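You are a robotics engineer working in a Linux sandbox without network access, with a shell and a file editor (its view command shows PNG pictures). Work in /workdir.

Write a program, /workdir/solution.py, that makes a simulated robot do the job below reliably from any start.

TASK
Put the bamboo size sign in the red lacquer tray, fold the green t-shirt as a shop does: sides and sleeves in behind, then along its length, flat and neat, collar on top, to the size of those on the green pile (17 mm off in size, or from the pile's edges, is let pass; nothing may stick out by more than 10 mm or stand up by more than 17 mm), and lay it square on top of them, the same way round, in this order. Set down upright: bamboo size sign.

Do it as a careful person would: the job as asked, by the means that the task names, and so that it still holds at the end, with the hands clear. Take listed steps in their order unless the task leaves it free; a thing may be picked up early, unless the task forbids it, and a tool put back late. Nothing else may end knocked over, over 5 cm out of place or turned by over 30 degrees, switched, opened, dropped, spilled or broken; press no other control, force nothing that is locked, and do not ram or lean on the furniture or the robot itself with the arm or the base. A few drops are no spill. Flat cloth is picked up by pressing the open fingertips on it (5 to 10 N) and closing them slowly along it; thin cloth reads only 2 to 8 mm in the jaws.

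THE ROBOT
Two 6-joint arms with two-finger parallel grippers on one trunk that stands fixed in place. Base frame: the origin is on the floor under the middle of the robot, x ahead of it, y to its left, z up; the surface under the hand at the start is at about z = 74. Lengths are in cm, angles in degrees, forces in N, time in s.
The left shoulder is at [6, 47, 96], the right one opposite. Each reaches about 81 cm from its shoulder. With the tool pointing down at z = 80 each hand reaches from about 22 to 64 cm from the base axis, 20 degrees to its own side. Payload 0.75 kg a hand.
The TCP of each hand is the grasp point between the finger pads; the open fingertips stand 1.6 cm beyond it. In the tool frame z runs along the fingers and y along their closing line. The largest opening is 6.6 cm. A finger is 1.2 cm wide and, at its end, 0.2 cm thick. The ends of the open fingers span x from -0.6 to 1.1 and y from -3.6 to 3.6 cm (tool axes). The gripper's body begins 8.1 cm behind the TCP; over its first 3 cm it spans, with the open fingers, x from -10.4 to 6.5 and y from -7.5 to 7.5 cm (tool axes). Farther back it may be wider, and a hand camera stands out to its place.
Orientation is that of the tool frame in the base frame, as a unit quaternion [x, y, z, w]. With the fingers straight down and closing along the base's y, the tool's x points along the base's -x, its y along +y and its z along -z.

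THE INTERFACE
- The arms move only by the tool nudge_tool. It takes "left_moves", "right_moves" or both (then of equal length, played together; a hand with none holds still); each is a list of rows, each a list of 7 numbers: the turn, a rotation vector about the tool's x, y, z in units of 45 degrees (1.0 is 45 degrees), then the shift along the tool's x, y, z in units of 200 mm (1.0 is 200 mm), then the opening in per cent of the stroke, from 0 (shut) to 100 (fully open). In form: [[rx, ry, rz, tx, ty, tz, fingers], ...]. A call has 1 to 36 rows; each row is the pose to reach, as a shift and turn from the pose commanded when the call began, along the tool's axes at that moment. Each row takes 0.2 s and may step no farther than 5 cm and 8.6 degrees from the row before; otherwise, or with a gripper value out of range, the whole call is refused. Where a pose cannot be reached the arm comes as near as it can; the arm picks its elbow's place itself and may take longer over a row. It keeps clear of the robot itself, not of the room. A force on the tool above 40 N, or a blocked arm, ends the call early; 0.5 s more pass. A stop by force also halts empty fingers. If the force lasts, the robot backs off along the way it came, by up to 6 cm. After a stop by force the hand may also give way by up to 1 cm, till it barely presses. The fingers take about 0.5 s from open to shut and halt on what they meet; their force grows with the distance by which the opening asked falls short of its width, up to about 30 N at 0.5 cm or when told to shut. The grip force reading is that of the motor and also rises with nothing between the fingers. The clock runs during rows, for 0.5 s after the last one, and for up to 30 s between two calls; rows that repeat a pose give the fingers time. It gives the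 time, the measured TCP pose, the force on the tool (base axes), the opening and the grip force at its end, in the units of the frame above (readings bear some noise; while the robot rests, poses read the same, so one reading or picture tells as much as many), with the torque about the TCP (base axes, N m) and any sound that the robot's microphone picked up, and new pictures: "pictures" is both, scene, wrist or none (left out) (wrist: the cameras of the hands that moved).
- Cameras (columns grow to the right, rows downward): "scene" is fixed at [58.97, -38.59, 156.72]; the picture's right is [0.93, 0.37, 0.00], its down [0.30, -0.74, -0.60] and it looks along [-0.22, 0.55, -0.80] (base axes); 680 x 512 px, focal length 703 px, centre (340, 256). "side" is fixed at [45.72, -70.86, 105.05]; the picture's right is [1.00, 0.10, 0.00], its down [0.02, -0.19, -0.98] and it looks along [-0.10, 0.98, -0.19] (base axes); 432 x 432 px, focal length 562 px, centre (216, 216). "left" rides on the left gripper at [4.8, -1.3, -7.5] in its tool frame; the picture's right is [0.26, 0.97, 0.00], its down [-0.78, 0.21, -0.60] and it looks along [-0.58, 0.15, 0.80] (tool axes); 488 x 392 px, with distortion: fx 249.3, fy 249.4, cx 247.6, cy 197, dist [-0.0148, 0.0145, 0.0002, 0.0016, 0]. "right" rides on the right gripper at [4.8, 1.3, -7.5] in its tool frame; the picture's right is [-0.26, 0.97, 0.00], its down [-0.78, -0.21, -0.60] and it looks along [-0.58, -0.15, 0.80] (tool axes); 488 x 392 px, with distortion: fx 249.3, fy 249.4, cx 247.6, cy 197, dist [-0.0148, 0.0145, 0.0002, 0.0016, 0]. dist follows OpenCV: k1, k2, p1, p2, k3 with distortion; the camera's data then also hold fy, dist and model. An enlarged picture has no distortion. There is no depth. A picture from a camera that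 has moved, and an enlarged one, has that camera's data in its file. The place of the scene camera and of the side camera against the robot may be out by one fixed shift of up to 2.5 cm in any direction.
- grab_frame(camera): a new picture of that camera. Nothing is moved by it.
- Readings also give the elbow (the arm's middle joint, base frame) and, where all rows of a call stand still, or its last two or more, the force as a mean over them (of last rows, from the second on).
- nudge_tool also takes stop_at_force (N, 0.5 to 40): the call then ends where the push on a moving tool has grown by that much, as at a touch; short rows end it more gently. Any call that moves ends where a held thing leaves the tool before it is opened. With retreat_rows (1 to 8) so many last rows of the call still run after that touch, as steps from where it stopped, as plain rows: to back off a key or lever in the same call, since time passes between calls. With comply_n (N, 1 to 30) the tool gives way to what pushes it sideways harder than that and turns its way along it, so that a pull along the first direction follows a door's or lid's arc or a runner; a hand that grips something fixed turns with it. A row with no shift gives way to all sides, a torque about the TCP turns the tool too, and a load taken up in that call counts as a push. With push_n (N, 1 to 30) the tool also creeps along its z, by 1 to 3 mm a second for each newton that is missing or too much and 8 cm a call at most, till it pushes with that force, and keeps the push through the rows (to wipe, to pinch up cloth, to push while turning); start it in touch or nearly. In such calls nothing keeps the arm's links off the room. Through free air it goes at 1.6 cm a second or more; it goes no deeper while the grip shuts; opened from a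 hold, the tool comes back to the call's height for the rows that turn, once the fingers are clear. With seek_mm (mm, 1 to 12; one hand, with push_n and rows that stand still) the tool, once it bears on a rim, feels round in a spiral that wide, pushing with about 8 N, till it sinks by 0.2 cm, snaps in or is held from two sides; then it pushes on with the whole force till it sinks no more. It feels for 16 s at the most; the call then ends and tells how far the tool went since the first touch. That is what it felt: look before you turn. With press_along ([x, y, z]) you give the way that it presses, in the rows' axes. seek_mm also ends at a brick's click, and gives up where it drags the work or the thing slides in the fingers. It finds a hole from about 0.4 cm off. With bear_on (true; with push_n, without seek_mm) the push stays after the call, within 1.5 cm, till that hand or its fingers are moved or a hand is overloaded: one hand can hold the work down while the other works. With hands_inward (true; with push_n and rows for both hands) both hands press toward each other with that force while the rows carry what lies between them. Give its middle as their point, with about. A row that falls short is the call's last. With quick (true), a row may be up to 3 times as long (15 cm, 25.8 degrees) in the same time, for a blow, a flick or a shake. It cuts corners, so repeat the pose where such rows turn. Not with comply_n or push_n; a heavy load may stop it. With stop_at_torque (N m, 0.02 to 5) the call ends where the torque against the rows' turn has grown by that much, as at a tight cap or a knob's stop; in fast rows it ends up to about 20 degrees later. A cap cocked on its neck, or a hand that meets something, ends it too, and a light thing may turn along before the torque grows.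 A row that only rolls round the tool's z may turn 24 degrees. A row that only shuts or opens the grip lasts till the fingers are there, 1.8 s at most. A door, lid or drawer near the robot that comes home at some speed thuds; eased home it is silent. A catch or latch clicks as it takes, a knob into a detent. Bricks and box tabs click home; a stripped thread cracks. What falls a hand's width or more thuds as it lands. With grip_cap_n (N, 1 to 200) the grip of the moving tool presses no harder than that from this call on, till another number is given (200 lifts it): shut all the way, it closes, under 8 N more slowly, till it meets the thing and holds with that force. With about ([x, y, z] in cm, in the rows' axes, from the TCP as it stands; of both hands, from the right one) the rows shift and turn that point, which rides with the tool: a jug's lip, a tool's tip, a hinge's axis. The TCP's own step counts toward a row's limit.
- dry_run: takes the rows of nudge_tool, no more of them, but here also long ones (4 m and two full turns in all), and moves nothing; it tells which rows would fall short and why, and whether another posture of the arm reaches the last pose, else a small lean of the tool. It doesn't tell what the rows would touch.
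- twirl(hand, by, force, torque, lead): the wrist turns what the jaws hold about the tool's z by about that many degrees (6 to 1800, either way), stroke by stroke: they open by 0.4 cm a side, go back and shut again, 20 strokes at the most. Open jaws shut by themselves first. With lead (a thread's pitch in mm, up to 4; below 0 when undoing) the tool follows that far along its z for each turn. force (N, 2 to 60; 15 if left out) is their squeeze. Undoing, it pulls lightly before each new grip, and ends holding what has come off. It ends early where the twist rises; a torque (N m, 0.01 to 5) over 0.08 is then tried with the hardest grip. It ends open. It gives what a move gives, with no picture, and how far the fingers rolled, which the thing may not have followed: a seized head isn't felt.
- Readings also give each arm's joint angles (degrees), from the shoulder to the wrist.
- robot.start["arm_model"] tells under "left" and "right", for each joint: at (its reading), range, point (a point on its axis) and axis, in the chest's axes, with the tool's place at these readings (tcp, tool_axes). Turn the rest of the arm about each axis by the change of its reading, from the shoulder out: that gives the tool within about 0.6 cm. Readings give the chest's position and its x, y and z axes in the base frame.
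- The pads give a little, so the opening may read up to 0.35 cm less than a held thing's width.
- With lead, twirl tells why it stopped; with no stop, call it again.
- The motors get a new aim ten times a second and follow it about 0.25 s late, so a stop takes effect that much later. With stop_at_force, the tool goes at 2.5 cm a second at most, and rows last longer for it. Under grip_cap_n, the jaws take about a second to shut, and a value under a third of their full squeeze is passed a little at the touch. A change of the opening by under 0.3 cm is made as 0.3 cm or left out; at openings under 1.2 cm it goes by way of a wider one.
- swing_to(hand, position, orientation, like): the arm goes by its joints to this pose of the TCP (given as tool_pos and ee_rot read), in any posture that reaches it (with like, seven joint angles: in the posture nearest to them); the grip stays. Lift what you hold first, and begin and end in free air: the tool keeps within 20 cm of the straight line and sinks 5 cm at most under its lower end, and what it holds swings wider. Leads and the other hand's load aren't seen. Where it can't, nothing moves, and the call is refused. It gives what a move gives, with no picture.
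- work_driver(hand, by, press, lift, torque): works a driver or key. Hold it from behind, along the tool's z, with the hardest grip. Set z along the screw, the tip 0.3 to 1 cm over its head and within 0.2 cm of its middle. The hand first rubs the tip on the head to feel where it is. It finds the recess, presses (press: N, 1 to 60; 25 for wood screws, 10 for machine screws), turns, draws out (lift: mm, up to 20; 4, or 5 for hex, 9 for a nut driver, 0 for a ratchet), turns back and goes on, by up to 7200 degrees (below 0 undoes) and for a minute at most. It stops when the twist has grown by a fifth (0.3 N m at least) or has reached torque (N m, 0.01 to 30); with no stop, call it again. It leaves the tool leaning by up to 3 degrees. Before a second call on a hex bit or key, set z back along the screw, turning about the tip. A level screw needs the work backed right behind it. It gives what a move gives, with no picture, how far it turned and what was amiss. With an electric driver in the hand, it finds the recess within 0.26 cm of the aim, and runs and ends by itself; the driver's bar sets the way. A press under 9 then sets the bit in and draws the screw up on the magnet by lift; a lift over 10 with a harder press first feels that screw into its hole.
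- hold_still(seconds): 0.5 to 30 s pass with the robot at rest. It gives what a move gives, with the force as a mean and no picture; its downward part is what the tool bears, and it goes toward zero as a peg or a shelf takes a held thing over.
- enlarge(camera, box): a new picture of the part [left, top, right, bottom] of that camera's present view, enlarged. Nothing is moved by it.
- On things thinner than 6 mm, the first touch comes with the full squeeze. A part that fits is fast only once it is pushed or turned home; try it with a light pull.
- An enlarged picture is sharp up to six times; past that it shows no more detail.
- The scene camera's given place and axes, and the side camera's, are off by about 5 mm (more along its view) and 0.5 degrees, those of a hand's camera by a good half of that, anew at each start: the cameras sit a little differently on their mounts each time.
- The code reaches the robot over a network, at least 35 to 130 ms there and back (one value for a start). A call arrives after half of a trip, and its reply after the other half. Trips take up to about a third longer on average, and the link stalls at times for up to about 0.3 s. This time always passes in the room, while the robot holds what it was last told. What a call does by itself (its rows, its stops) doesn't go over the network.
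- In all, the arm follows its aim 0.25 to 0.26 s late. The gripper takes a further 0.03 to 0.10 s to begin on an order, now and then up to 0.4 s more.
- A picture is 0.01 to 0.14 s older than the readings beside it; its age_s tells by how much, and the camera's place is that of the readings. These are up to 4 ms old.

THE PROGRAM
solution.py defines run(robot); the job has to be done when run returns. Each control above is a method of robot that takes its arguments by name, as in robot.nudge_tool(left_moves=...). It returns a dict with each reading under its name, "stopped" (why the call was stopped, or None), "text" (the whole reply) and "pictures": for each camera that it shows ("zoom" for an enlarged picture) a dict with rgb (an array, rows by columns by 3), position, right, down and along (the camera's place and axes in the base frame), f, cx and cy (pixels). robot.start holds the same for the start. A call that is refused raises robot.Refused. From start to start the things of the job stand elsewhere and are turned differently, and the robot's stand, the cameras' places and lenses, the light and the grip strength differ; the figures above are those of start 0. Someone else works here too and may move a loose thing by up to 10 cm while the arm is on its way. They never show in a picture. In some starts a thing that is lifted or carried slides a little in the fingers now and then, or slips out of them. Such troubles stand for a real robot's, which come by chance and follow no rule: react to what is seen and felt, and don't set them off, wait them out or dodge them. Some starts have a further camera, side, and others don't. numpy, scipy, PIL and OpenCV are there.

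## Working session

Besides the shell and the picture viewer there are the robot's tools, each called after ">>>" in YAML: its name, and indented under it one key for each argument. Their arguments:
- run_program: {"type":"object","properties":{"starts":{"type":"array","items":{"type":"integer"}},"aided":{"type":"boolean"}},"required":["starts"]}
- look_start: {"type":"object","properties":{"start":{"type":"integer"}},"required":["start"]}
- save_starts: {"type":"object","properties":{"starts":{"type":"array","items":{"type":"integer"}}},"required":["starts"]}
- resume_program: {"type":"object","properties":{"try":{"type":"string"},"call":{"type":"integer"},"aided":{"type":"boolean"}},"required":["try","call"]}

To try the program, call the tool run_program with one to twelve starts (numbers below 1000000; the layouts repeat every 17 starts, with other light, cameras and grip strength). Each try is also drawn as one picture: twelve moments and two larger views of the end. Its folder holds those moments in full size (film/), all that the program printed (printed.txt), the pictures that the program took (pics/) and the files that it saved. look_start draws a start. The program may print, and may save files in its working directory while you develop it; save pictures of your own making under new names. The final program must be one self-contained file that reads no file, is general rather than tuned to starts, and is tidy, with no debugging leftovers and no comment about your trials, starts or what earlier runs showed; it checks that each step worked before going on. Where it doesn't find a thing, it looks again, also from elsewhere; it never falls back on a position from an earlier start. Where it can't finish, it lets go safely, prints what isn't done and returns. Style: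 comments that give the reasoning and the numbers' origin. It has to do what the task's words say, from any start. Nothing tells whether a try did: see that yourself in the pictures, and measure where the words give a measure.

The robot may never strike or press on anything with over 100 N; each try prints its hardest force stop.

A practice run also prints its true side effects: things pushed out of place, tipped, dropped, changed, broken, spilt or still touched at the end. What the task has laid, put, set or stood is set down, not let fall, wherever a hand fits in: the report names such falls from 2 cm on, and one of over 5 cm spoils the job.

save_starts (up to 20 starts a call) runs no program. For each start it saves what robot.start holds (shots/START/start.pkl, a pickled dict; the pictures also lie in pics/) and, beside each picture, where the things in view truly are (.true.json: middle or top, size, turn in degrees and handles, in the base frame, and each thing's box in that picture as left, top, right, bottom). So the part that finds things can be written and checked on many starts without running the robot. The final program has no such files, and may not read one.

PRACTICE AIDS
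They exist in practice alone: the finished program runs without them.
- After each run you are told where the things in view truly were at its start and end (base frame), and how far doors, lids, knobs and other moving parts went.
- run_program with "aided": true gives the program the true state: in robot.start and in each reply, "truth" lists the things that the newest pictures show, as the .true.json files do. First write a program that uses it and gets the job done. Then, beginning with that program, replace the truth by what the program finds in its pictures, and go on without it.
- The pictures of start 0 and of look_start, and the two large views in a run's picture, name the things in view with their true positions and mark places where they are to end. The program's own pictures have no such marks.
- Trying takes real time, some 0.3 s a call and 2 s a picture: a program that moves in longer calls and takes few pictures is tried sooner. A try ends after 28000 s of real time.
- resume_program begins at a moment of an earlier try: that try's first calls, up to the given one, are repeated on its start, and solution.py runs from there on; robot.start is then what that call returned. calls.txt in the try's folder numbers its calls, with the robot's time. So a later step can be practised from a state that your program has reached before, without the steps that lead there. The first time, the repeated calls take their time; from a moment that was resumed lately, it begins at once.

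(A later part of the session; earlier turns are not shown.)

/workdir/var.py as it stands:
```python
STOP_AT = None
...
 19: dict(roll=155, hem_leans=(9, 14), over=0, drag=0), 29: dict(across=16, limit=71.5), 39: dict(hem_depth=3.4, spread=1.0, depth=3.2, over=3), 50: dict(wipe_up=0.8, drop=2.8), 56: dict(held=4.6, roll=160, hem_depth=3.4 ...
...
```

View /workdir/v/a.jpg

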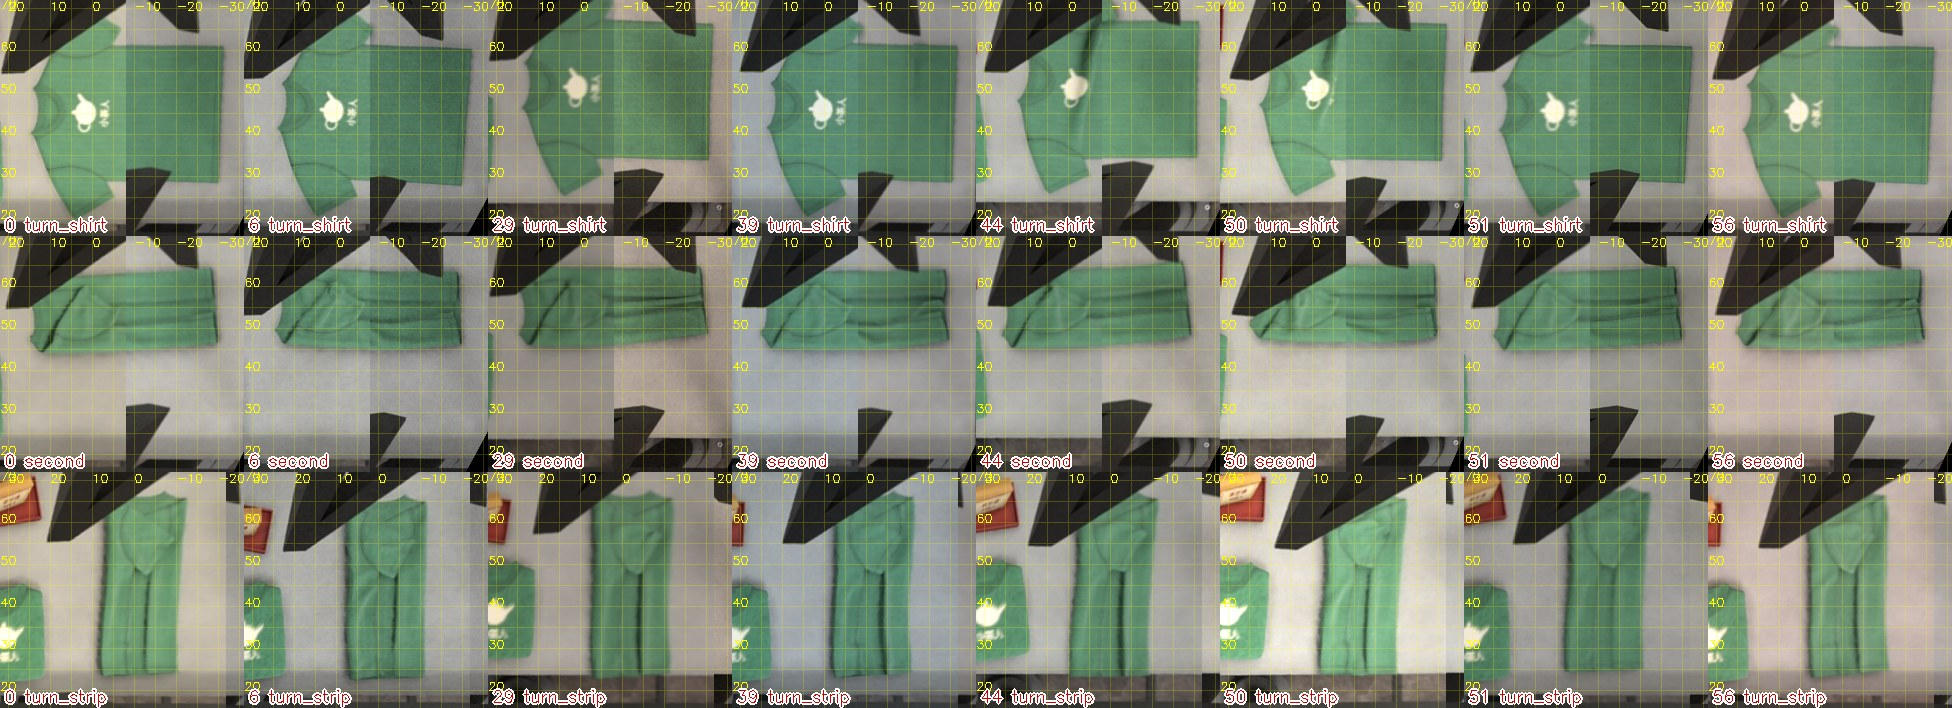

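```bash
cd /workdir && ls && cat build.sh && wc -l p*.py dev.py var.py mock.py && cat p0_head.py p2_arm.py
```

```text
build.sh
c1.py
c2.py
c3.py
dev.py
e5.py
e6.py
e7.py
ed.py
kin.py
lib0.py
lib1.py
lib2.py
mock.py
old
p0_head.py
p1_vis.py
p2_arm.py
p3_job.py
pics
rl.py
runs
sheet.py
shots
solution.py
start0
sv.py
t10.py
t11.py
t3.py
t5.py
t6.py
t7.py
t8.py
t9.py
tops.py
v
var.py
vis.py
who.py
cat p0_head.py p1_vis.py p2_arm.py p3_job.py dev.py var.py > solution.py
   65 p0_head.py
  328 p1_vis.py
  113 p2_arm.py
  430 p3_job.py
   43 dev.py
    4 var.py
   83 mock.py
 1066 total
"""Move the size sign to the tray, fold the t-shirt and lay it on the pile.

Plan: the sign goes to the tray. The shirt is slid a quarter turn, so that each
hand has one end of it. Lifted along the first fold line and laid down the other
way, it lies on its face with one side folded in. The second side is folded over,
the strip is slid another quarter turn, and its collar half is folded onto the hem
half. The left hand then draws the packet onto the pile.

Lengths are in cm and angles in degrees, in the base frame. A hand's pose is that of
the point between its fingertips.
"""
import cv2
import numpy as np
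from scipy.spatial import cKDTree
from scipy.spatial.transform import Rotation

HANDS = ("left", "right")
TABLE = 74.0
UP = np.array([0.0, 0.0, 1.0])


class Failed(Exception):
    """A step can't be finished; the text says why."""


class Missed(Failed):
    """A step went wrong in a way that allows another try."""


# ---------------------------------------------------------------- geometry

def vec(*values):
    return np.array(values, float)


def at(point, z):
    return vec(point[0], point[1], z)


def heading(angle):
    return vec(np.cos(np.radians(angle)), np.sin(np.radians(angle)), 0)


def bearing(v):
    return np.degrees(np.arctan2(v[1], v[0]))


def wrap(angle, period=360):
    return (angle + period / 2) % period - period / 2


def about(axis, angle):
    return Rotation.from_rotvec(axis / np.linalg.norm(axis) * np.radians(angle)).as_matrix()


def lean(angle, toward):
    """The turn that makes hanging fingers point `angle` toward the bearing `toward`."""
    return about(np.cross(heading(toward), UP), angle)


def down(yaw):
    """Fingers straight down, closing across the bearing `yaw`; the camera looks along it."""
    return about(UP, yaw) @ np.diag([-1.0, 1.0, -1.0])


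# ---------------------------------------------------------------- moving

FINGERTIP = 1.6   # beyond the TCP
STROKE = 6.6      # the largest opening
SHOULDER = {"left": vec(6, 47, 96), "right": vec(6, -47, 96)}


def spare_reach(hand, tip, turn):
    """How much farther the wrist could go. From the arm model: links of 30.6 and 30 cm, 21.6 cm
    from wrist to fingertips, and an upper arm that can't sink under 4.6 cm above the shoulder."""
    wrist = tip - 21.6 * turn[:, 2] - SHOULDER[hand]
    if wrist[2] > 9:
        return 60.3 - np.linalg.norm(wrist)
    return 30.25 + np.sqrt(max(30 ** 2 - (wrist[2] - 4.6) ** 2, 0)) - np.hypot(*wrist[:2])


def within_reach(hand, tip, turn):
    """The pose, with the fingers leant away from the shoulder as far as it takes to get there."""
    away = bearing(tip - SHOULDER[hand])
    turns = [lean(angle, away) @ turn for angle in range(0, 61, 2)]
    return tip, max(turns, key=lambda t: min(spare_reach(hand, tip, t), 1.5))


class Arms:
    """Moves both arms through poses of the base frame, keeping track of what was commanded."""

    def __init__(self, robot):
        self.robot, self.readings = robot, robot.start
        self.aim = {hand: self.pose(hand) for hand in HANDS}
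        self.opening = {hand: self.width(hand) for hand in HANDS}

    def pose(self, hand):
        turn = Rotation.from_quat(self.readings[hand + "_ee_rot"]).as_matrix()
        return vec(*self.readings[hand + "_tool_pos"]) + FINGERTIP * turn[:, 2], turn

    def tip(self, hand):
        return self.pose(hand)[0]

    def width(self, hand):
        return self.readings[hand + "_width"]

    def lag(self, hand):
        """How far the soft arm rests from its aim."""
        return self.aim[hand][0] - self.tip(hand)

    def move(self, ways, speed=14, rows=1, hold=0, **options):
        """Go through each hand's list of (tip, turn, opening); what is left out or None stays.

        Each leg takes at least `rows` rows, and the last pose is kept for `hold` more.
        Returns whether the end was reached."""
        most_turn = 22 if options.get("quick") else 8  # degrees a row, under the limits 25.8 and 8.6
        paths = {hand: [(*self.aim[hand], self.opening[hand])] for hand in ways}
        for leg in zip(*ways.values()):
            ends = {hand: [old if new is None else new for old, new in zip(paths[hand][-1], (*goal, None, None))]
                    for hand, goal in zip(ways, leg)}
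            twists = {hand: Rotation.from_matrix(paths[hand][-1][1].T @ ends[hand][1]).as_rotvec() for hand in ways}
            count = int(np.ceil(max(rows, *(np.linalg.norm(ends[h][0] - paths[h][-1][0]) / (0.2 * speed) for h in ways),
                                    *(np.degrees(np.linalg.norm(twists[h])) / most_turn for h in ways))))
            for hand, (end, _, final) in ends.items():
                tip, turn, opening = paths[hand][-1]
                for t in np.arange(1, count + 1) / count:
                    # The fingers shut by degrees but open at once: small steps open are slow.
                    paths[hand].append((tip + t * (end - tip), turn @ cv2.Rodrigues(t * twists[hand])[0],
                                        max(final, opening + t * (final - opening))))
        paths = {hand: path[1:] + path[-1:] * hold for hand, path in paths.items()}
        length = len(next(iter(paths.values())))
        return all(self.send({hand: path[k:k + 36] for hand, path in paths.items()}, options)
                   for k in range(0, length, 36))

    def send(self, paths, options):
        moves = {}
        for hand, path in paths.items():
            start, axes = self.aim[hand]
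            moves[hand + "_moves"] = [
                [*(Rotation.from_matrix(axes.T @ turn).as_rotvec(degrees=True) / 45).tolist(),
                 *(axes.T @ (tip - start - FINGERTIP * (turn[:, 2] - axes[:, 2])) / 20).tolist(),
                 float(np.clip(100 * opening / STROKE, 0, 100))] for tip, turn, opening in path]
        reply = self.robot.nudge_tool(**moves, **options)
        self.readings = {**self.readings, **reply}
        arrived = not reply["stopped"] and "out of reach" not in reply["text"]
        for hand, path in paths.items():
            tip, turn, self.opening[hand] = path[-1]
            if not arrived:
                tip, turn = self.pose(hand)
            elif "push_n" in options:
                # Pressing has moved the aim; the arm gives about 1.1 mm a newton.
                tip = tip + turn[:, 2] * (self.tip(hand)[2] - 0.11 * options["push_n"] - tip[2]) / turn[2, 2]
            self.aim[hand] = tip, turn
        return arrived

    def travel(self, ways, **options):
        """Go fast through free air. The wrists roll by way of straight ahead, where they have no stop."""
        def halfway(start, end):
            yaws = [bearing(-turn[:, 0]) for turn in (start[1], end[1])]
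            turned = about(UP, (yaws[1] - yaws[0]) / 2)
            return (start[0] + end[0]) / 2, Rotation.from_matrix([turned @ start[1], turned.T @ end[1]]).mean().as_matrix(), *end[2:]

        return self.move({hand: [halfway(self.aim[hand], way[0]), *way] for hand, way in ways.items()},
                         speed=45, quick=True, **options)

    def shift(self, steps, opening=None, **options):
        return self.move({hand: [(*within_reach(hand, self.aim[hand][0] + step, self.aim[hand][1]), opening)]
                          for hand, step in steps.items()}, **options)

    def settle(self, hand, tip, turn):
        """Go to a pose by the joints, which also makes the commanded pose known again."""
        reply = self.robot.swing_to(hand=hand, position=(tip - FINGERTIP * turn[:, 2]).tolist(),
                                    orientation=Rotation.from_matrix(turn).as_quat().tolist(),
                                    like=self.robot.start[hand + "_joint angles"])
        self.readings = {**self.readings, **reply}
        self.aim[hand] = tip, turn
```

```bash
cd /workdir && cat p3_job.py var.py dev.py
```

```text
# ---------------------------------------------------------------- the job

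# From these poses the two hand cameras together see the pile, the tray and all the work.
LOOKOUT = {"left": (vec(31, 39, 116), down(-90)), "right": (vec(40, -37, 114), down(78))}
HAND_ERROR = (0.6, 2.5)    # cm and degrees by which a hand is truly off its reading
SCENE_ERROR = (1.3, 0.5)   # the same for the scene camera
KNOWN_ERROR = (0.05, 0.1)  # what is left once a camera has been fitted at that very pose

LAYER = 0.4                # thickness of the cloth
NECK, COLLAR = 43.8, 45.3  # from the hem to the back of the neck, and to the collar's tips
STRIP_WIDTH = FOLDED_WIDTH - 0.4
HEM_WIDTH = STRIP_WIDTH - 0.6  # the lower half is a little narrower, so that it stays hidden
P = dict(skew=20, arc=0.6, hem_lean=45, hem_more=1.3, sleeve_more=-1.0, sleeve_z=1.8, hem_z=1.3, drop=3.4, wipe_up=2.0, scoop=(10, 22), depth=4, end_lean=15,
         across=14, limit=71.8, drag=6, held=3.5, hem_depth=2.8, hem_leans=(9, 22), length=23.3, roll=170, flat=46, spread=0.5, over=1.5)


class Job:
    def __init__(self, robot):
        self.robot, self.arms = robot, Arms(robot)
        self.grey, self.errors, self.views = {}, {}, []
        self.shirt, self.tray, self.sign = flat_shirt(), tray_shape(), sign_shape(PILE_TOP)
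        self.pile = [folded_shirt(PILE_TOP), folded_shirt(PILE_TOP - 2.1)]
        self.middle, self.tries = None, 0

    # ------------------------------------------------------------ looking

    def view(self, camera, fitted=False):
        picture = self.robot.grab_frame(camera=camera)["pictures"][camera]
        grey = self.grey.setdefault(camera, table_colour(picture))
        pivot = self.arms.tip(camera) if camera in HANDS else vec(*picture["position"])
        if fitted and camera in self.errors:
            return View(picture, grey, pivot, KNOWN_ERROR, self.errors[camera])
        return View(picture, grey, pivot, HAND_ERROR if camera in HANDS else SCENE_ERROR)

    def look(self, cameras=HANDS):
        arms = self.arms
        arms.travel({hand: [(*LOOKOUT[hand], STROKE)] for hand in HANDS}, hold=2)
        for hand in HANDS:
            if np.linalg.norm(arms.tip(hand) - LOOKOUT[hand][0]) > 1.8:  # more than sag and friction
                arms.settle(hand, *LOOKOUT[hand])
        self.views = [self.view(camera, fitted=True) for camera in cameras]

    def survey(self):
        """Find everything, and fit the cameras to it: the known outlines show how each is off."""
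        cameras = (*HANDS, "scene")
        self.look(cameras)
        note('match', search(self.views, self.shirt, range(-40, 41, 5), step=1),
             search(self.views[::2], self.pile[0], range(-30, 31, 6)),
             search(self.views[::2], self.tray, range(-180, 0, 10)))
        self.pile[1].pose = self.pile[0].pose + (1, -0.7, -2)
        note('seen', adjust(self.views, [self.shirt, self.tray, *self.pile]))
        for camera, view in zip(cameras, self.views):
            view.expected, view.spread = view.error.copy(), np.repeat(KNOWN_ERROR, 3)
            self.errors[camera] = view.expected
        note('errors', *self.errors.values())
        note('poses', self.shirt.pose, self.tray.pose, *(p.pose for p in self.pile))
        # The pile stands in the front half of a table that is 55 cm deep.
        self.middle = self.pile[0].pose[0] + 11.2

    def hand_error(self, hand, shapes):
        """Where the fingertips truly are against the shapes, less where they are read."""
        view = self.view(hand)
        seen = adjust([view], [], shapes, scales=(1.2, 0.6, 0.3, 0.2))
        note('hand error', hand, view.error, seen)
        return view.error[:3]

    # ------------------------------------------------------------ the sign

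    def plan_placing(self):
        """The lean of the grip on the sign, and the sign's place and yaw in the tray.

        The hand leans in the sign's own plane, which keeps the pads flat on it, brings a far
        tray within reach and keeps the hand's body from standing out behind the tray."""
        tray = self.tray
        yaw = wrap(tray.yaw + 90, 180) - 90
        behind = (tray.points @ tray.axes().T)[:, 0].max() + tray.pose[0]
        choices = []
        for angle in (20, 30, 40):
            for twist in (0, 10, -10, 20, -20):
                for nearer in (0, 0.6, 1.2):
                    place = tray.point(z=TABLE + 3) - nearer * heading(yaw + 90)
                    turn = lean(angle, yaw + twist) @ down(yaw + twist)
                    body = (place - 9.7 * turn[:, 2])[0] + 7.5 * abs(turn[0, 1])
                    trouble = max(1.5 - spare_reach("left", place, turn), 0) + max(body - behind, 0)
                    choices.append((10 * trouble + nearer + abs(twist) / 12 + angle / 30, angle, yaw + twist, place))
        return min(choices, key=lambda choice: choice[0])[1:]

    def move_sign(self):
        arms, sign = self.arms, self.sign
        note('sign match', search(self.views[::2], sign, range(-180, 0, 10)), adjust(self.views, [sign]), sign.pose)
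        angle, _, _ = self.plan_placing()
        yaw = wrap(sign.yaw + 90, 180) - 90
        grip = sign.point(z=PILE_TOP + 2.2) + 0.5 * heading(yaw)
        turn = lean(angle, yaw) @ down(yaw)
        arms.travel({"left": [(grip + 8 * UP - 4 * heading(yaw), turn, STROKE)]}, hold=2)
        view = self.view("left")
        note('sign near', adjust([view], [sign], self.pile, drift=(0.5, 0.5, 3)), sign.pose, view.error)
        self.offset = -view.error[:3]
        grip = sign.point(z=PILE_TOP + 2.2) + 0.5 * heading(yaw) - view.error[:3] + arms.lag("left")
        arms.move({"left": [(grip + 5 * UP,), (grip,)]})
        self.view('left')
        arms.move({"left": [(None, None, 0)]})
        held = arms.tip("left")[2] - PILE_TOP
        arms.shift({"left": 3 * UP})
        note('sign width', arms.width('left'), held)
        if not 2.4 < arms.width("left") < 3.4:
            raise Failed("the sign is not in the hand")
        _, yaw, place = self.plan_placing()
        turn = lean(angle, yaw) @ down(yaw)
        arms.move({"left": [(at(place, arms.aim["left"][0][2] - 0.5) + 0.5 * heading(yaw), turn)]}, hold=1)
        views = [self.view("left"), self.view("right", fitted=True), self.view("scene", fitted=True)]
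        note('tray', adjust(views, [self.tray], scales=(1.2, 0.6, 0.3, 0.2), drift=(0.3, 0.3, 2)), self.tray.pose, views[0].error)
        _, yaw, place = self.plan_placing()
        turn = lean(angle, yaw) @ down(yaw)
        place = at(place - views[0].error[:3], TABLE + TRAY_FLOOR + held) + 0.5 * heading(yaw)
        arms.move({"left": [(place + 4 * UP, turn), (place + 1.3 * UP,)]}, speed=8)
        arms.shift({"left": -1.3 * UP}, rows=4, hold=2, push_n=2)
        arms.move({"left": [(None, None, 5.5)]})
        arms.shift({"left": 9 * UP})
        self.look((*HANDS, "scene"))
        placed = sign_shape(TABLE + TRAY_FLOOR)
        note('placed', search(self.views, placed, range(-180, 0, 10)), adjust(self.views, [placed]), placed.pose)

    # ------------------------------------------------------------ handling cloth

    def hover(self, grips, opening, shapes=None, height=2.5):
        """Bring the hands over their grips (tip, turn). Returns for each what has to be added to
        a true place to get its reading."""
        arms = self.arms
        arms.travel({hand: [(tip + (height + 7) * UP, turn, opening)] for hand, (tip, turn) in grips.items()})
        arms.move({hand: [(tip + height * UP,)] for hand, (tip, _) in grips.items()}, hold=1)
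        return {hand: -at(self.hand_error(hand, shapes), 0) if shapes else np.zeros(3) for hand in grips}

    def press(self, tips, force):
        """From a hover, go over the places `tips` (as read) and press down."""
        arms = self.arms
        # The last 1.2 cm are crept along the fingers, which may lean.
        steps = {hand: at(tip - arms.tip(hand), -1.8) + 1.2 * at(arms.aim[hand][1][:, 2], 0) / arms.aim[hand][1][2, 2]
                 for hand, tip in tips.items()}
        arms.shift(steps, rows=2, hold=3 + force, push_n=force)

    def shut(self, ways, force, rows):
        arms = self.arms
        if not arms.move(ways, rows=rows, push_n=force):
            arms.move({hand: [(None, None, 0)] for hand in ways})

    def check_grip(self, hands, least):
        """Empty jaws read 0, one layer about 0.2 cm and two 0.33 cm. With too little, let go again."""
        arms = self.arms
        if any(arms.width(hand) > 0.42 for hand in hands):  # the jaws may still be on their way
            arms.move({hand: [(None,)] for hand in hands})
        if any(arms.width(hand) < least for hand in hands):
            arms.shift({hand: 1.5 * UP for hand in hands})
            arms.move({hand: [(None, None, 5)] for hand in hands})
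            arms.shift({hand: 7 * UP for hand in hands})
            raise Missed("the cloth is not in the jaws")

    def pinch(self, grips, shapes):
        """Pinch up a ridge of flat cloth."""
        offsets = self.hover(grips, 3.6 + 0.4 * self.tries, shapes)
        self.press({hand: grips[hand][0] + offsets[hand] for hand in grips}, 7)
        self.shut({hand: [(self.arms.aim[hand][0] - 0.1 * UP, None, 0)] for hand in grips}, 7, rows=5)
        return offsets

    def clamp(self, edges, shapes, depth, opening, leans, thickness=LAYER):
        """Take edges (point, outward bearing, hand's turn) flat between the pads.

        One fingertip presses on the cloth `depth` inside the edge and stays there. The other
        slides in along the table and turns the edge up, while the hand leans from leans[0] to
        leans[1]. Unlike a pinched ridge, this leaves no doubled cloth behind."""
        arms = self.arms

        def pose(hand, share):
            point, out, turn = edges[hand]
            angle = np.interp(share, (0, 1), leans)
            half = opening * (1 - share) / 2
            tip = point + (half * np.cos(np.radians(angle)) - depth) * heading(out)
            return within_reach(hand, at(tip, TABLE + half * np.sin(np.radians(angle))), lean(angle, out + 180) @ turn)

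        grips = {hand: pose(hand, 0) for hand in edges}
        offsets = self.hover(grips, opening, shapes, height=2.3 + thickness / 2)
        self.press({hand: grips[hand][0] + offsets[hand] for hand in edges}, 4)
        snap(*edges)
        # The arm trails its wrist's motion by half a centimetre; as the hand leans more, the wrist goes outward.
        lag = 0.4 if leans[1] > leans[0] else -0.5
        self.shut({hand: [(arms.aim[hand][0] + pose(hand, s)[0] - grips[hand][0] + lag * heading(edges[hand][1]),
                           pose(hand, s)[1], opening * (1 - s)) for s in np.arange(1, 7) / 6] for hand in edges}, 4, rows=1)
        snap(*edges)
        return offsets

    def carry(self, ways, speed=12, **options):
        """Carry cloth through (tip, turn) poses."""
        self.arms.move({hand: [within_reach(hand, *pose) for pose in way] for hand, way in ways.items()}, speed, **options)

    def slide(self, touches, yaws, centre, stages, thickness):
        """Turn and shift the cloth on the table with the shut fingertips pressed on it.

        `stages` lists the turn so far and where `centre` then is."""
        arms = self.arms
        self.hover({hand: within_reach(hand, touches[hand] + thickness * UP, down(yaws[hand])) for hand in HANDS}, 0, height=2)
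        self.press(touches, 3)
        between = (touches["left"] + touches["right"]) / 2
        ways = {}
        for hand, touch in touches.items():
            # The hands aim 0.8 cm farther apart each, or their lag would push up a wrinkle.
            arm = touch - centre + 0.8 * heading(bearing(touch - between))
            ways[hand] = [(at(place + about(UP, angle) @ arm, arms.aim[hand][0][2]), down(yaws[hand] + angle))
                          for angle, place in stages]
        self.carry(ways, speed=14, rows=2, push_n=3)
        arms.shift({hand: 6 * UP for hand in HANDS}, speed=20)

    def let_go(self, wipes, opening=2.4):
        """Open, and leave along the cloth, so that the trailing finger lays the held bit flat."""
        arms = self.arms
        arms.move({hand: [(None, None, opening)] for hand in wipes})
        snap('side')
        self.carry({hand: [(arms.aim[hand][0] + step, arms.aim[hand][1]) for step in (wipe, 1.2 * wipe + 7 * UP)]
                    for hand, wipe in wipes.items()})

    def shirt_part(self, wanted):
        """Fit one part of the flat outline alone: a wrinkle elsewhere then doesn't matter."""
        part = self.shirt.part(wanted)
        lay_along(part, cloth_outline(self.views, self.pile, TABLE + 0.25, TABLE + 0.25))
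        seen = adjust(self.views, [part], self.pile, scales=(1.2, 0.6, 0.3, 0.2), drift=(2, 2, 5))[0]
        note('part', part.pose, seen)
        return part

    # ------------------------------------------------------------ folding

    def turn_shirt(self):
        """Slide the flat shirt round till its collar points left."""
        shirt = self.shirt
        note('shirt', search(self.views, shirt, range(-40, 41, 5), step=1), adjust(self.views, [shirt], self.pile), shirt.pose)
        centre = shirt.point(22.5)
        along = next((a for a in range(36, 16, -1) if np.linalg.norm((shirt.point(a, P['across']) - SHOULDER["left"])[:2]) < P['limit']), 16)
        # The shirt first moves right, so that its sleeve passes the pile.
        aside = min(centre[1], -11.5)
        stages = [((90 - shirt.yaw) * s, vec(np.interp(s, (0, 0.25, 0.6, 1), (centre[0], self.middle, self.middle - 1, self.middle)),
                                             np.interp(s, (0, 0.13, 0.5, 1), (centre[1], aside, aside, -8)), TABLE))
                  for s in np.arange(1, 13) / 12]
        self.slide({"left": shirt.point(along, P['across']), "right": shirt.point(8, -10)}, {"left": -70, "right": 20}, centre, stages, LAYER)
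        self.look()
        note('shirt', search(self.views, shirt, range(60, 121, 5), step=1), adjust(self.views, [shirt], self.pile), shirt.pose)

    def fold_first_side(self):
        """Lift the shirt by the near fold line and lay it on its face, away from the robot."""
        top = self.shirt_part(lambda along, across: (along > 29) & (across > -8))
        hem = self.shirt_part(lambda along, across: (along < 9) & (across > -17))
        # The folded edge comes to lie 1.25 and 0.6 cm inside the pinches: the bend takes this much.
        points = {"left": top.point(39, STRIP_WIDTH / 2 + 1.25), "right": hem.point(3.5, HEM_WIDTH / 2 + 0.6)}
        turns = {"left": down(top.yaw - 180), "right": down(hem.yaw)}
        outline = cloth_outline(self.views, self.pile, TABLE + 0.25, TABLE + 0.25)
        self.pinch({hand: within_reach(hand, points[hand] + LAYER * UP, turns[hand]) for hand in HANDS}, [outline, *self.pile])
        self.check_grip(HANDS, 0.26)
        # The cloth hangs 36 cm. The path keeps it taut, so that it is drawn flat as it lands.
        ys, turns = {"left": 11, "right": -25.8}, {"left": down(-90), "right": down(90)}
        self.carry({hand: [(at(self.arms.aim[hand][0], TABLE + 4), turns[hand]), (vec(points[hand][0], ys[hand], TABLE + 17), turns[hand])]
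                    + [(vec(x, ys[hand], TABLE + z), turns[hand]) for x, z in ((29, 32), (23.5, 39))] for hand in HANDS}, speed=18)
        path = ((25, 36), (31.5, 28.5), (39, 23.5), (47.5, 17), (54.5, 9.5), (58.5, 4), (61, 1.5))
        self.carry({hand: [(vec(x, ys[hand], TABLE + z), lean(np.interp(x, (45, 61), (0, 16)), 0) @ turns[hand]) for x, z in path]
                    for hand in HANDS}, speed=14)
        self.arms.move({hand: [(None, None, 2.4)] for hand in HANDS})
        snap('side')
        self.carry({hand: [(vec(x, ys[hand], TABLE + z), lean(32, 0) @ turns[hand]) for x, z in ((63.5, 2.4), (63, 9))] for hand in HANDS})
        self.shirt.pose = vec(62 - STRIP_WIDTH / 2, ys["right"] - 3.2, 90)
        self.look()

    def fold_second_side(self):
        """Fold the near side over, by its cuff and its hem corner, to the pile's width."""
        arms = self.arms
        sleeve = self.shirt_part(lambda along, across: across > 17)
        body = self.shirt_part(lambda along, across: (along < 23) & (across > 0))
        outline = cloth_outline(self.views, self.pile, TABLE + 0.3, TABLE + 0.4)
        far = side_of(cloth_outline(self.views, self.pile, TABLE + 0.6, TABLE + 1.1), body, -90, 1, 41)
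        note('far', far)
        fold = [body.point(along, across) for along, across in zip((1, 41), vec(HEM_WIDTH, STRIP_WIDTH) - far)]
        axis = bearing(fold[1] - fold[0])
        over = heading(axis - 90)
        depth, skew = 2.4, P['skew']
        edges = {"left": (sleeve.point(32.3, 25.15), sleeve.yaw + 90 + skew, down(sleeve.yaw - 180 + skew)),
                 "right": (body.point(2.2, 16.55), body.yaw + 90, down(body.yaw))}
        offsets = self.clamp(edges, [outline, *self.pile], depth, 4.6, (8, 8))
        self.check_grip(HANDS, 0.1)
        ways, wipes = {}, {}
        for hand, (point, out, turn) in edges.items():
            start = point - depth * heading(out)
            radius = (fold[0] - start) @ over
            twist = -2 * wrap(out - axis - 90)
            wipes[hand] = 3.5 * heading(out + 180 + twist) + 0.3 * UP
            final, height, more = (35, P['sleeve_z'], P['sleeve_more']) if hand == "left" else (P['hem_lean'], P['hem_z'], P['hem_more'])
            ways[hand] = [(start + offsets[hand] + over * (radius + more / 2) * (1 - np.cos(np.pi * s))
                           + UP * (P['arc'] * radius * np.sin(np.pi * s) + 0.8 + (height - 0.8) * s),
                           about(UP, twist * s) @ lean(8 - (8 + final) * s, out + 180) @ turn) for s in np.arange(1, 9) / 8]
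        self.carry(ways, speed=14)
        note('ends', *(arms.tip(h) - ways[h][-1][0] for h in HANDS))
        self.let_go(wipes)
        self.shirt.pose = vec(*(fold[0] + over * STRIP_WIDTH / 2 - heading(axis))[:2], axis)
        self.look()
        snap('side')

    def measure_strip(self):
        """Set the shirt's frame on the folded strip; returns its outline and its width at both ends."""
        strip = Shape.polygon("green", [(a + COLLAR / 2 - 0.7, b) for a, b in rectangle(NECK, STRIP_WIDTH)], [TABLE + 0.6])
        match = search(self.views, strip, self.shirt.yaw + np.arange(-15, 16, 5), step=1)
        outline = cloth_outline(self.views, self.pile, TABLE + 0.4, TABLE + 1.0)
        for _ in range(2):
            left, right = side_of(outline, strip, 90, 1, 41), side_of(outline, strip, -90, 1, 41)
            ends = [strip.point(along, across) for along, across in zip((1, 41), (left - right) / 2)]
            yaw = bearing(ends[1] - ends[0])
            hem = side_of(outline, strip, 180, -7, 7).mean()
            strip.pose = vec(*(ends[0] - (1 + hem) * heading(yaw))[:2], strip.yaw + wrap(yaw - strip.yaw))
        self.shirt.pose = strip.pose
        note('strip', match, strip.pose, left + right)
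        return outline, left + right

    def turn_strip(self):
        """Slide the strip round till it lies between the arms, its hem toward the robot."""
        self.measure_strip()
        strip = self.shirt
        centre = strip.point(22.5)
        end = 26.8 - P['held'] + 22.5
        stages = [((-2 - strip.yaw) * s, vec(np.interp(s, (0, 0.6, 0.8, 1), (centre[0], 43, 43, end)),
                                             np.interp(s, (0, 0.5, 1), (centre[1], centre[1], -1)), TABLE))
                  for s in np.arange(1, 13) / 12]
        self.slide({"left": strip.point(32.5), "right": strip.point(9, 3)}, {"left": 20, "right": 20}, centre, stages, 3 * LAYER)
        strip.pose[2] = 0
        self.look()

    def fold_in_half(self):
        """Take both hem corners from the side and turn the hem half over onto the sleeves."""
        outline, _ = self.measure_strip()
        strip = self.shirt
        neck = side_of(outline, strip, 0, -2.5, 2.5).mean()
        held, depth = neck - NECK + P['held'], P['hem_depth']
        note('neck', neck)
        forward, leftward = heading(strip.yaw), heading(strip.yaw + 90)
        signs = {"left": 1, "right": -1}
        edges = {hand: (strip.point(held, sign * side_of(outline, strip, 90 * sign, held - 1, held + 12)[0]),
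                        strip.yaw + 90 * sign, down(strip.yaw)) for hand, sign in signs.items()}
        offsets = self.clamp(edges, [outline, *self.pile], depth, 5.4, P['hem_leans'], 2 * LAYER)
        self.check_grip(HANDS, 0.25)
        # The bend at the crease takes 0.9 cm from each half.
        reach = COLLAR - P['length'] - P['held'] - 2 * 0.9
        crease = reach + 2 * 0.9 - P['drag']
        last = P['roll']
        path = ((1.5, 5, 10), (0.42 * crease, 13, 45), (crease - 0.5, reach + 9.6 if P['drag'] else 20.5, 80), (crease, 20.5, 88), (crease + 0.4 * reach, 17, 110),
                (crease + 0.75 * reach, 11.5, 135), (crease + 0.95 * reach, 6.5, last - 8), (crease + reach + 0.5, P['drop'], last))

        def pose(hand, along, z, roll):
            point, out, turn = edges[hand]
            turn = about(leftward, roll) @ lean(np.interp(roll, (0, 90, 180), (36, 90, 180 - P['flat'])), out + 180) @ turn
            turn = lean(-15 * np.sin(np.radians(roll)), out + 180) @ turn
            return point - (depth - P['spread']) * heading(out) + offsets[hand] + along * forward + z * UP, turn

        self.carry({hand: [pose(hand, *p) for p in path[:4]] for hand in HANDS})
        snap('side', 'scene')
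        self.carry({hand: [pose(hand, *p) for p in path[4:7]] for hand in HANDS})
        snap('left', 'scene')
        self.carry({hand: [pose(hand, *p) for p in path[7:]] for hand in HANDS}, speed=6)
        snap('scene')
        self.let_go({hand: 3.6 * sign * leftward + P['wipe_up'] * UP for hand, sign in signs.items()})
        # The wrists are near the end of their roll, and have to go back the way they came.
        self.arms.move({hand: [(vec(x, sign * y, TABLE + z), down(sign * yaw)) for x, y, z, yaw in ((50, 14, 19, 100), (42, 22, 28, 0))]
                          for hand, sign in signs.items()}, speed=45, quick=True)
        self.shirt.pose = vec(*strip.point(held + crease + 11)[:2], strip.yaw)
        note('packet aim', self.shirt.pose)
        self.look()
        snap('side', 'scene')

    def measure_packet(self):
        """Set the shirt's frame on the middle of the packet; returns its outline and size."""
        packet = self.shirt
        outline = cloth_outline(self.views, self.pile, TABLE + 0.6, TABLE + 2.0)
        for _ in range(2):
            left, right = side_of(outline, packet, 90, -8, 7), side_of(outline, packet, -90, -8, 7)
            crease, neck = side_of(outline, packet, 180, -7, 7), side_of(outline, packet, 0, -2.5, 2.5).mean()
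            slant = np.degrees((np.diff(left - right)[0] / 15 + np.diff(crease)[0] / 14) / 3)
            packet.pose = vec(*packet.point((neck - crease.mean()) / 2, (left - right).mean() / 2)[:2], packet.yaw + slant)
        size = vec(neck + crease.mean(), (left + right).mean())
        note('packet', packet.pose, size, left, right, crease)
        return outline, size

    def lay_on_pile(self):
        """Lift the packet by its crease, turn it round, and lay it on the pile: collar first, face up."""
        arms, pile, packet = self.arms, self.pile[0], self.shirt
        outline, (length, _) = self.measure_packet()
        depth = P['depth']
        self.clamp({"left": (packet.point(-length / 2), packet.yaw + 180, down(packet.yaw - 90))}, [outline, *self.pile],
                   depth, STROKE, P['scoop'], 3 * LAYER)
        self.check_grip(["left"], 0.15)
        hang = FOLDED_LENGTH - 2.5
        grip = packet.point(depth - length / 2)
        self.carry({"left": [(grip + 4 * UP, lean(30, packet.yaw) @ down(packet.yaw - 90)),
                             (grip + 14 * UP, lean(20, packet.yaw) @ down(packet.yaw - 90)),
                             (grip + vec(-3, 3, hang + 4), down(packet.yaw - 90))]})
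        snap('side', 'right', 'scene')
        error = self.errors["left"]
        upright = down(pile.yaw + 90 - error[5])
        last = 2.5 - FOLDED_LENGTH / 2
        self.carry({"left": [(at((grip + pile.point(last + hang)) / 2, PILE_TOP + hang + 4), down(0)),
                             (pile.point(last + hang + P['over'], 0, PILE_TOP + hang + 4) + self.offset, upright)]})
        snap('side', 'right', 'scene')
        most = np.clip(2.7 * (pile.point(last)[0] - 20), 0, P['end_lean'])
        way = [(pile.point(last + ahead + P['over'] * ahead / hang, 0, PILE_TOP + z) + self.offset, lean(most * tilt, pile.yaw) @ upright)
               for ahead, z, tilt in ((hang, hang + 1.5, 0), (hang - 2, hang - 1, 0.2), (14.2, 15, 0.5), (9.3, 10.5, 0.8), (4.6, 6.2, 1), (1.4, 3.2, 1), (0, 1.8, 1))]
        self.carry({"left": way[:4]}, speed=8)
        snap('side', 'scene')
        self.carry({"left": way[4:]}, speed=8)
        note('end', arms.tip('left') - way[-1][0])
        snap('side', 'scene')
        self.let_go({"left": -0.8 * heading(pile.yaw) + 2 * UP}, opening=2.6)
        self.look((*HANDS, "scene"))
        snap('side')

    def attempt(self, step):
        for self.tries in range(4):
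            try:
                return step()
            except Missed as miss:
                note(str(miss))
                self.look()
        raise Failed("the cloth can't be gripped")


def run(robot):
    job = Job(robot)
    for step in (job.survey, job.move_sign, job.turn_shirt, job.fold_first_side, job.fold_second_side,
                 job.turn_strip, job.fold_in_half, job.lay_on_pile):
        stage(job, step.__name__)
        job.attempt(step)
STOP_AT = None
VARIANTS = {5: dict(held=2.6, scoop=(14, 28), depth=4.5), 6: dict(held=4.6, drag=0, scoop=(8, 8), depth=3.5), 18: dict(hem_depth=3.4, scoop=(5, 15), depth=4.5, roll=173),
 19: dict(roll=155, hem_leans=(9, 14), over=0, drag=0), 29: dict(across=16, limit=71.5), 39: dict(hem_depth=3.4, spread=1.0, depth=3.2, over=3), 50: dict(wipe_up=0.8, drop=2.8), 56: dict(held=4.6, roll=160, hem_depth=3.4, drag=0),
 51: dict(flat=56, held=2.6, hem_depth=3.2), 68: dict(flat=36, roll=160, wipe_up=0.8, hem_leans=(10, 30))}


# ================= development wrapper (not part of the final program)
import os, pickle, time, traceback
_f = open('log.txt', 'w') if 'runs' in os.getcwd() else None
def _log(*a): print(*a, file=_f, flush=True)
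def note(*a): _log('  #', *[np.round(np.array(x, float), 2).tolist() if not isinstance(x, str) else x for x in a])
def startno(): return int(os.getcwd().split('start')[-1].split('_')[0])
class _Proxy:
    def __init__(s, r): s.r = r; s.start = r.start; s.Refused = r.Refused; s.L = [('start', {}, r.start)]; s.job = None
    def __getattr__(s, name):
        def call(**kw):
            rep = getattr(s.r, name)(**kw)
            who = [f.name for f in traceback.extract_stack()[:-1] if f.name not in ('send', '<genexpr>', 'move', '<dictcomp>', '<listcomp>', 'run', '<module>', '_run_code', '_run_module_as_main')][-3:]
            s.L.append(('.'.join(who), kw, rep))
            if name != 'grab_frame':
                o = f"[{len(s.L)-1}] {'.'.join(who)} t={rep.get('time')}" + (f" STOP={rep['stopped']}" if rep.get('stopped') else '')
                for h in HANDS:
                    if h + '_moves' in kw or kw.get('hand') == h:
                        R = Rotation.from_quat(rep[h + '_ee_rot']).as_matrix()
                        o += f" | {h[0]} {(rep[h+'_tool_pos']+1.6*R[:,2]).round(1).tolist()} F={np.round(rep[h+'_force']).astype(int).tolist()} w={rep[h+'_width']} g={rep[h+'_gripper_force']:.0f}"
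                x = [l for l in rep['text'].split('\n') if l and not l.startswith(('left_', 'right_', 'chest', 'time', 'left joints', 'right joints', 'picture'))]
                _log(o + (f'\n   TEXT {x}' if x else ''))
            return rep
        return call
_px = None
def snap(*cams):
    for c in cams:
        if c in _px.start['pictures']: _px.grab_frame(camera=c)
def stage(job, name):
    _px.job = job
    _log(f'== {name} (after call {len(_px.L)-1}) cpu={time.process_time():.1f}')
    _px.S.append((name, len(_px.L) - 1, dict(grey=dict(job.grey), errors=dict(job.errors), middle=job.middle, poses=[s.pose.copy() for s in (job.shirt, job.tray, job.sign, *job.pile)])))
    if name == STOP_AT: raise Failed('stop here')
_run = run
def run(robot):
    global _px
    _px = _Proxy(robot); _px.S = []
    P.update(VARIANTS.get(startno(), {})); _log(P)
    try: _run(_px)
    except Exception: _log(traceback.format_exc())
    finally:
        if _f: pickle.dump((_px.L, _px.S), open('log.pkl', 'wb'))
```

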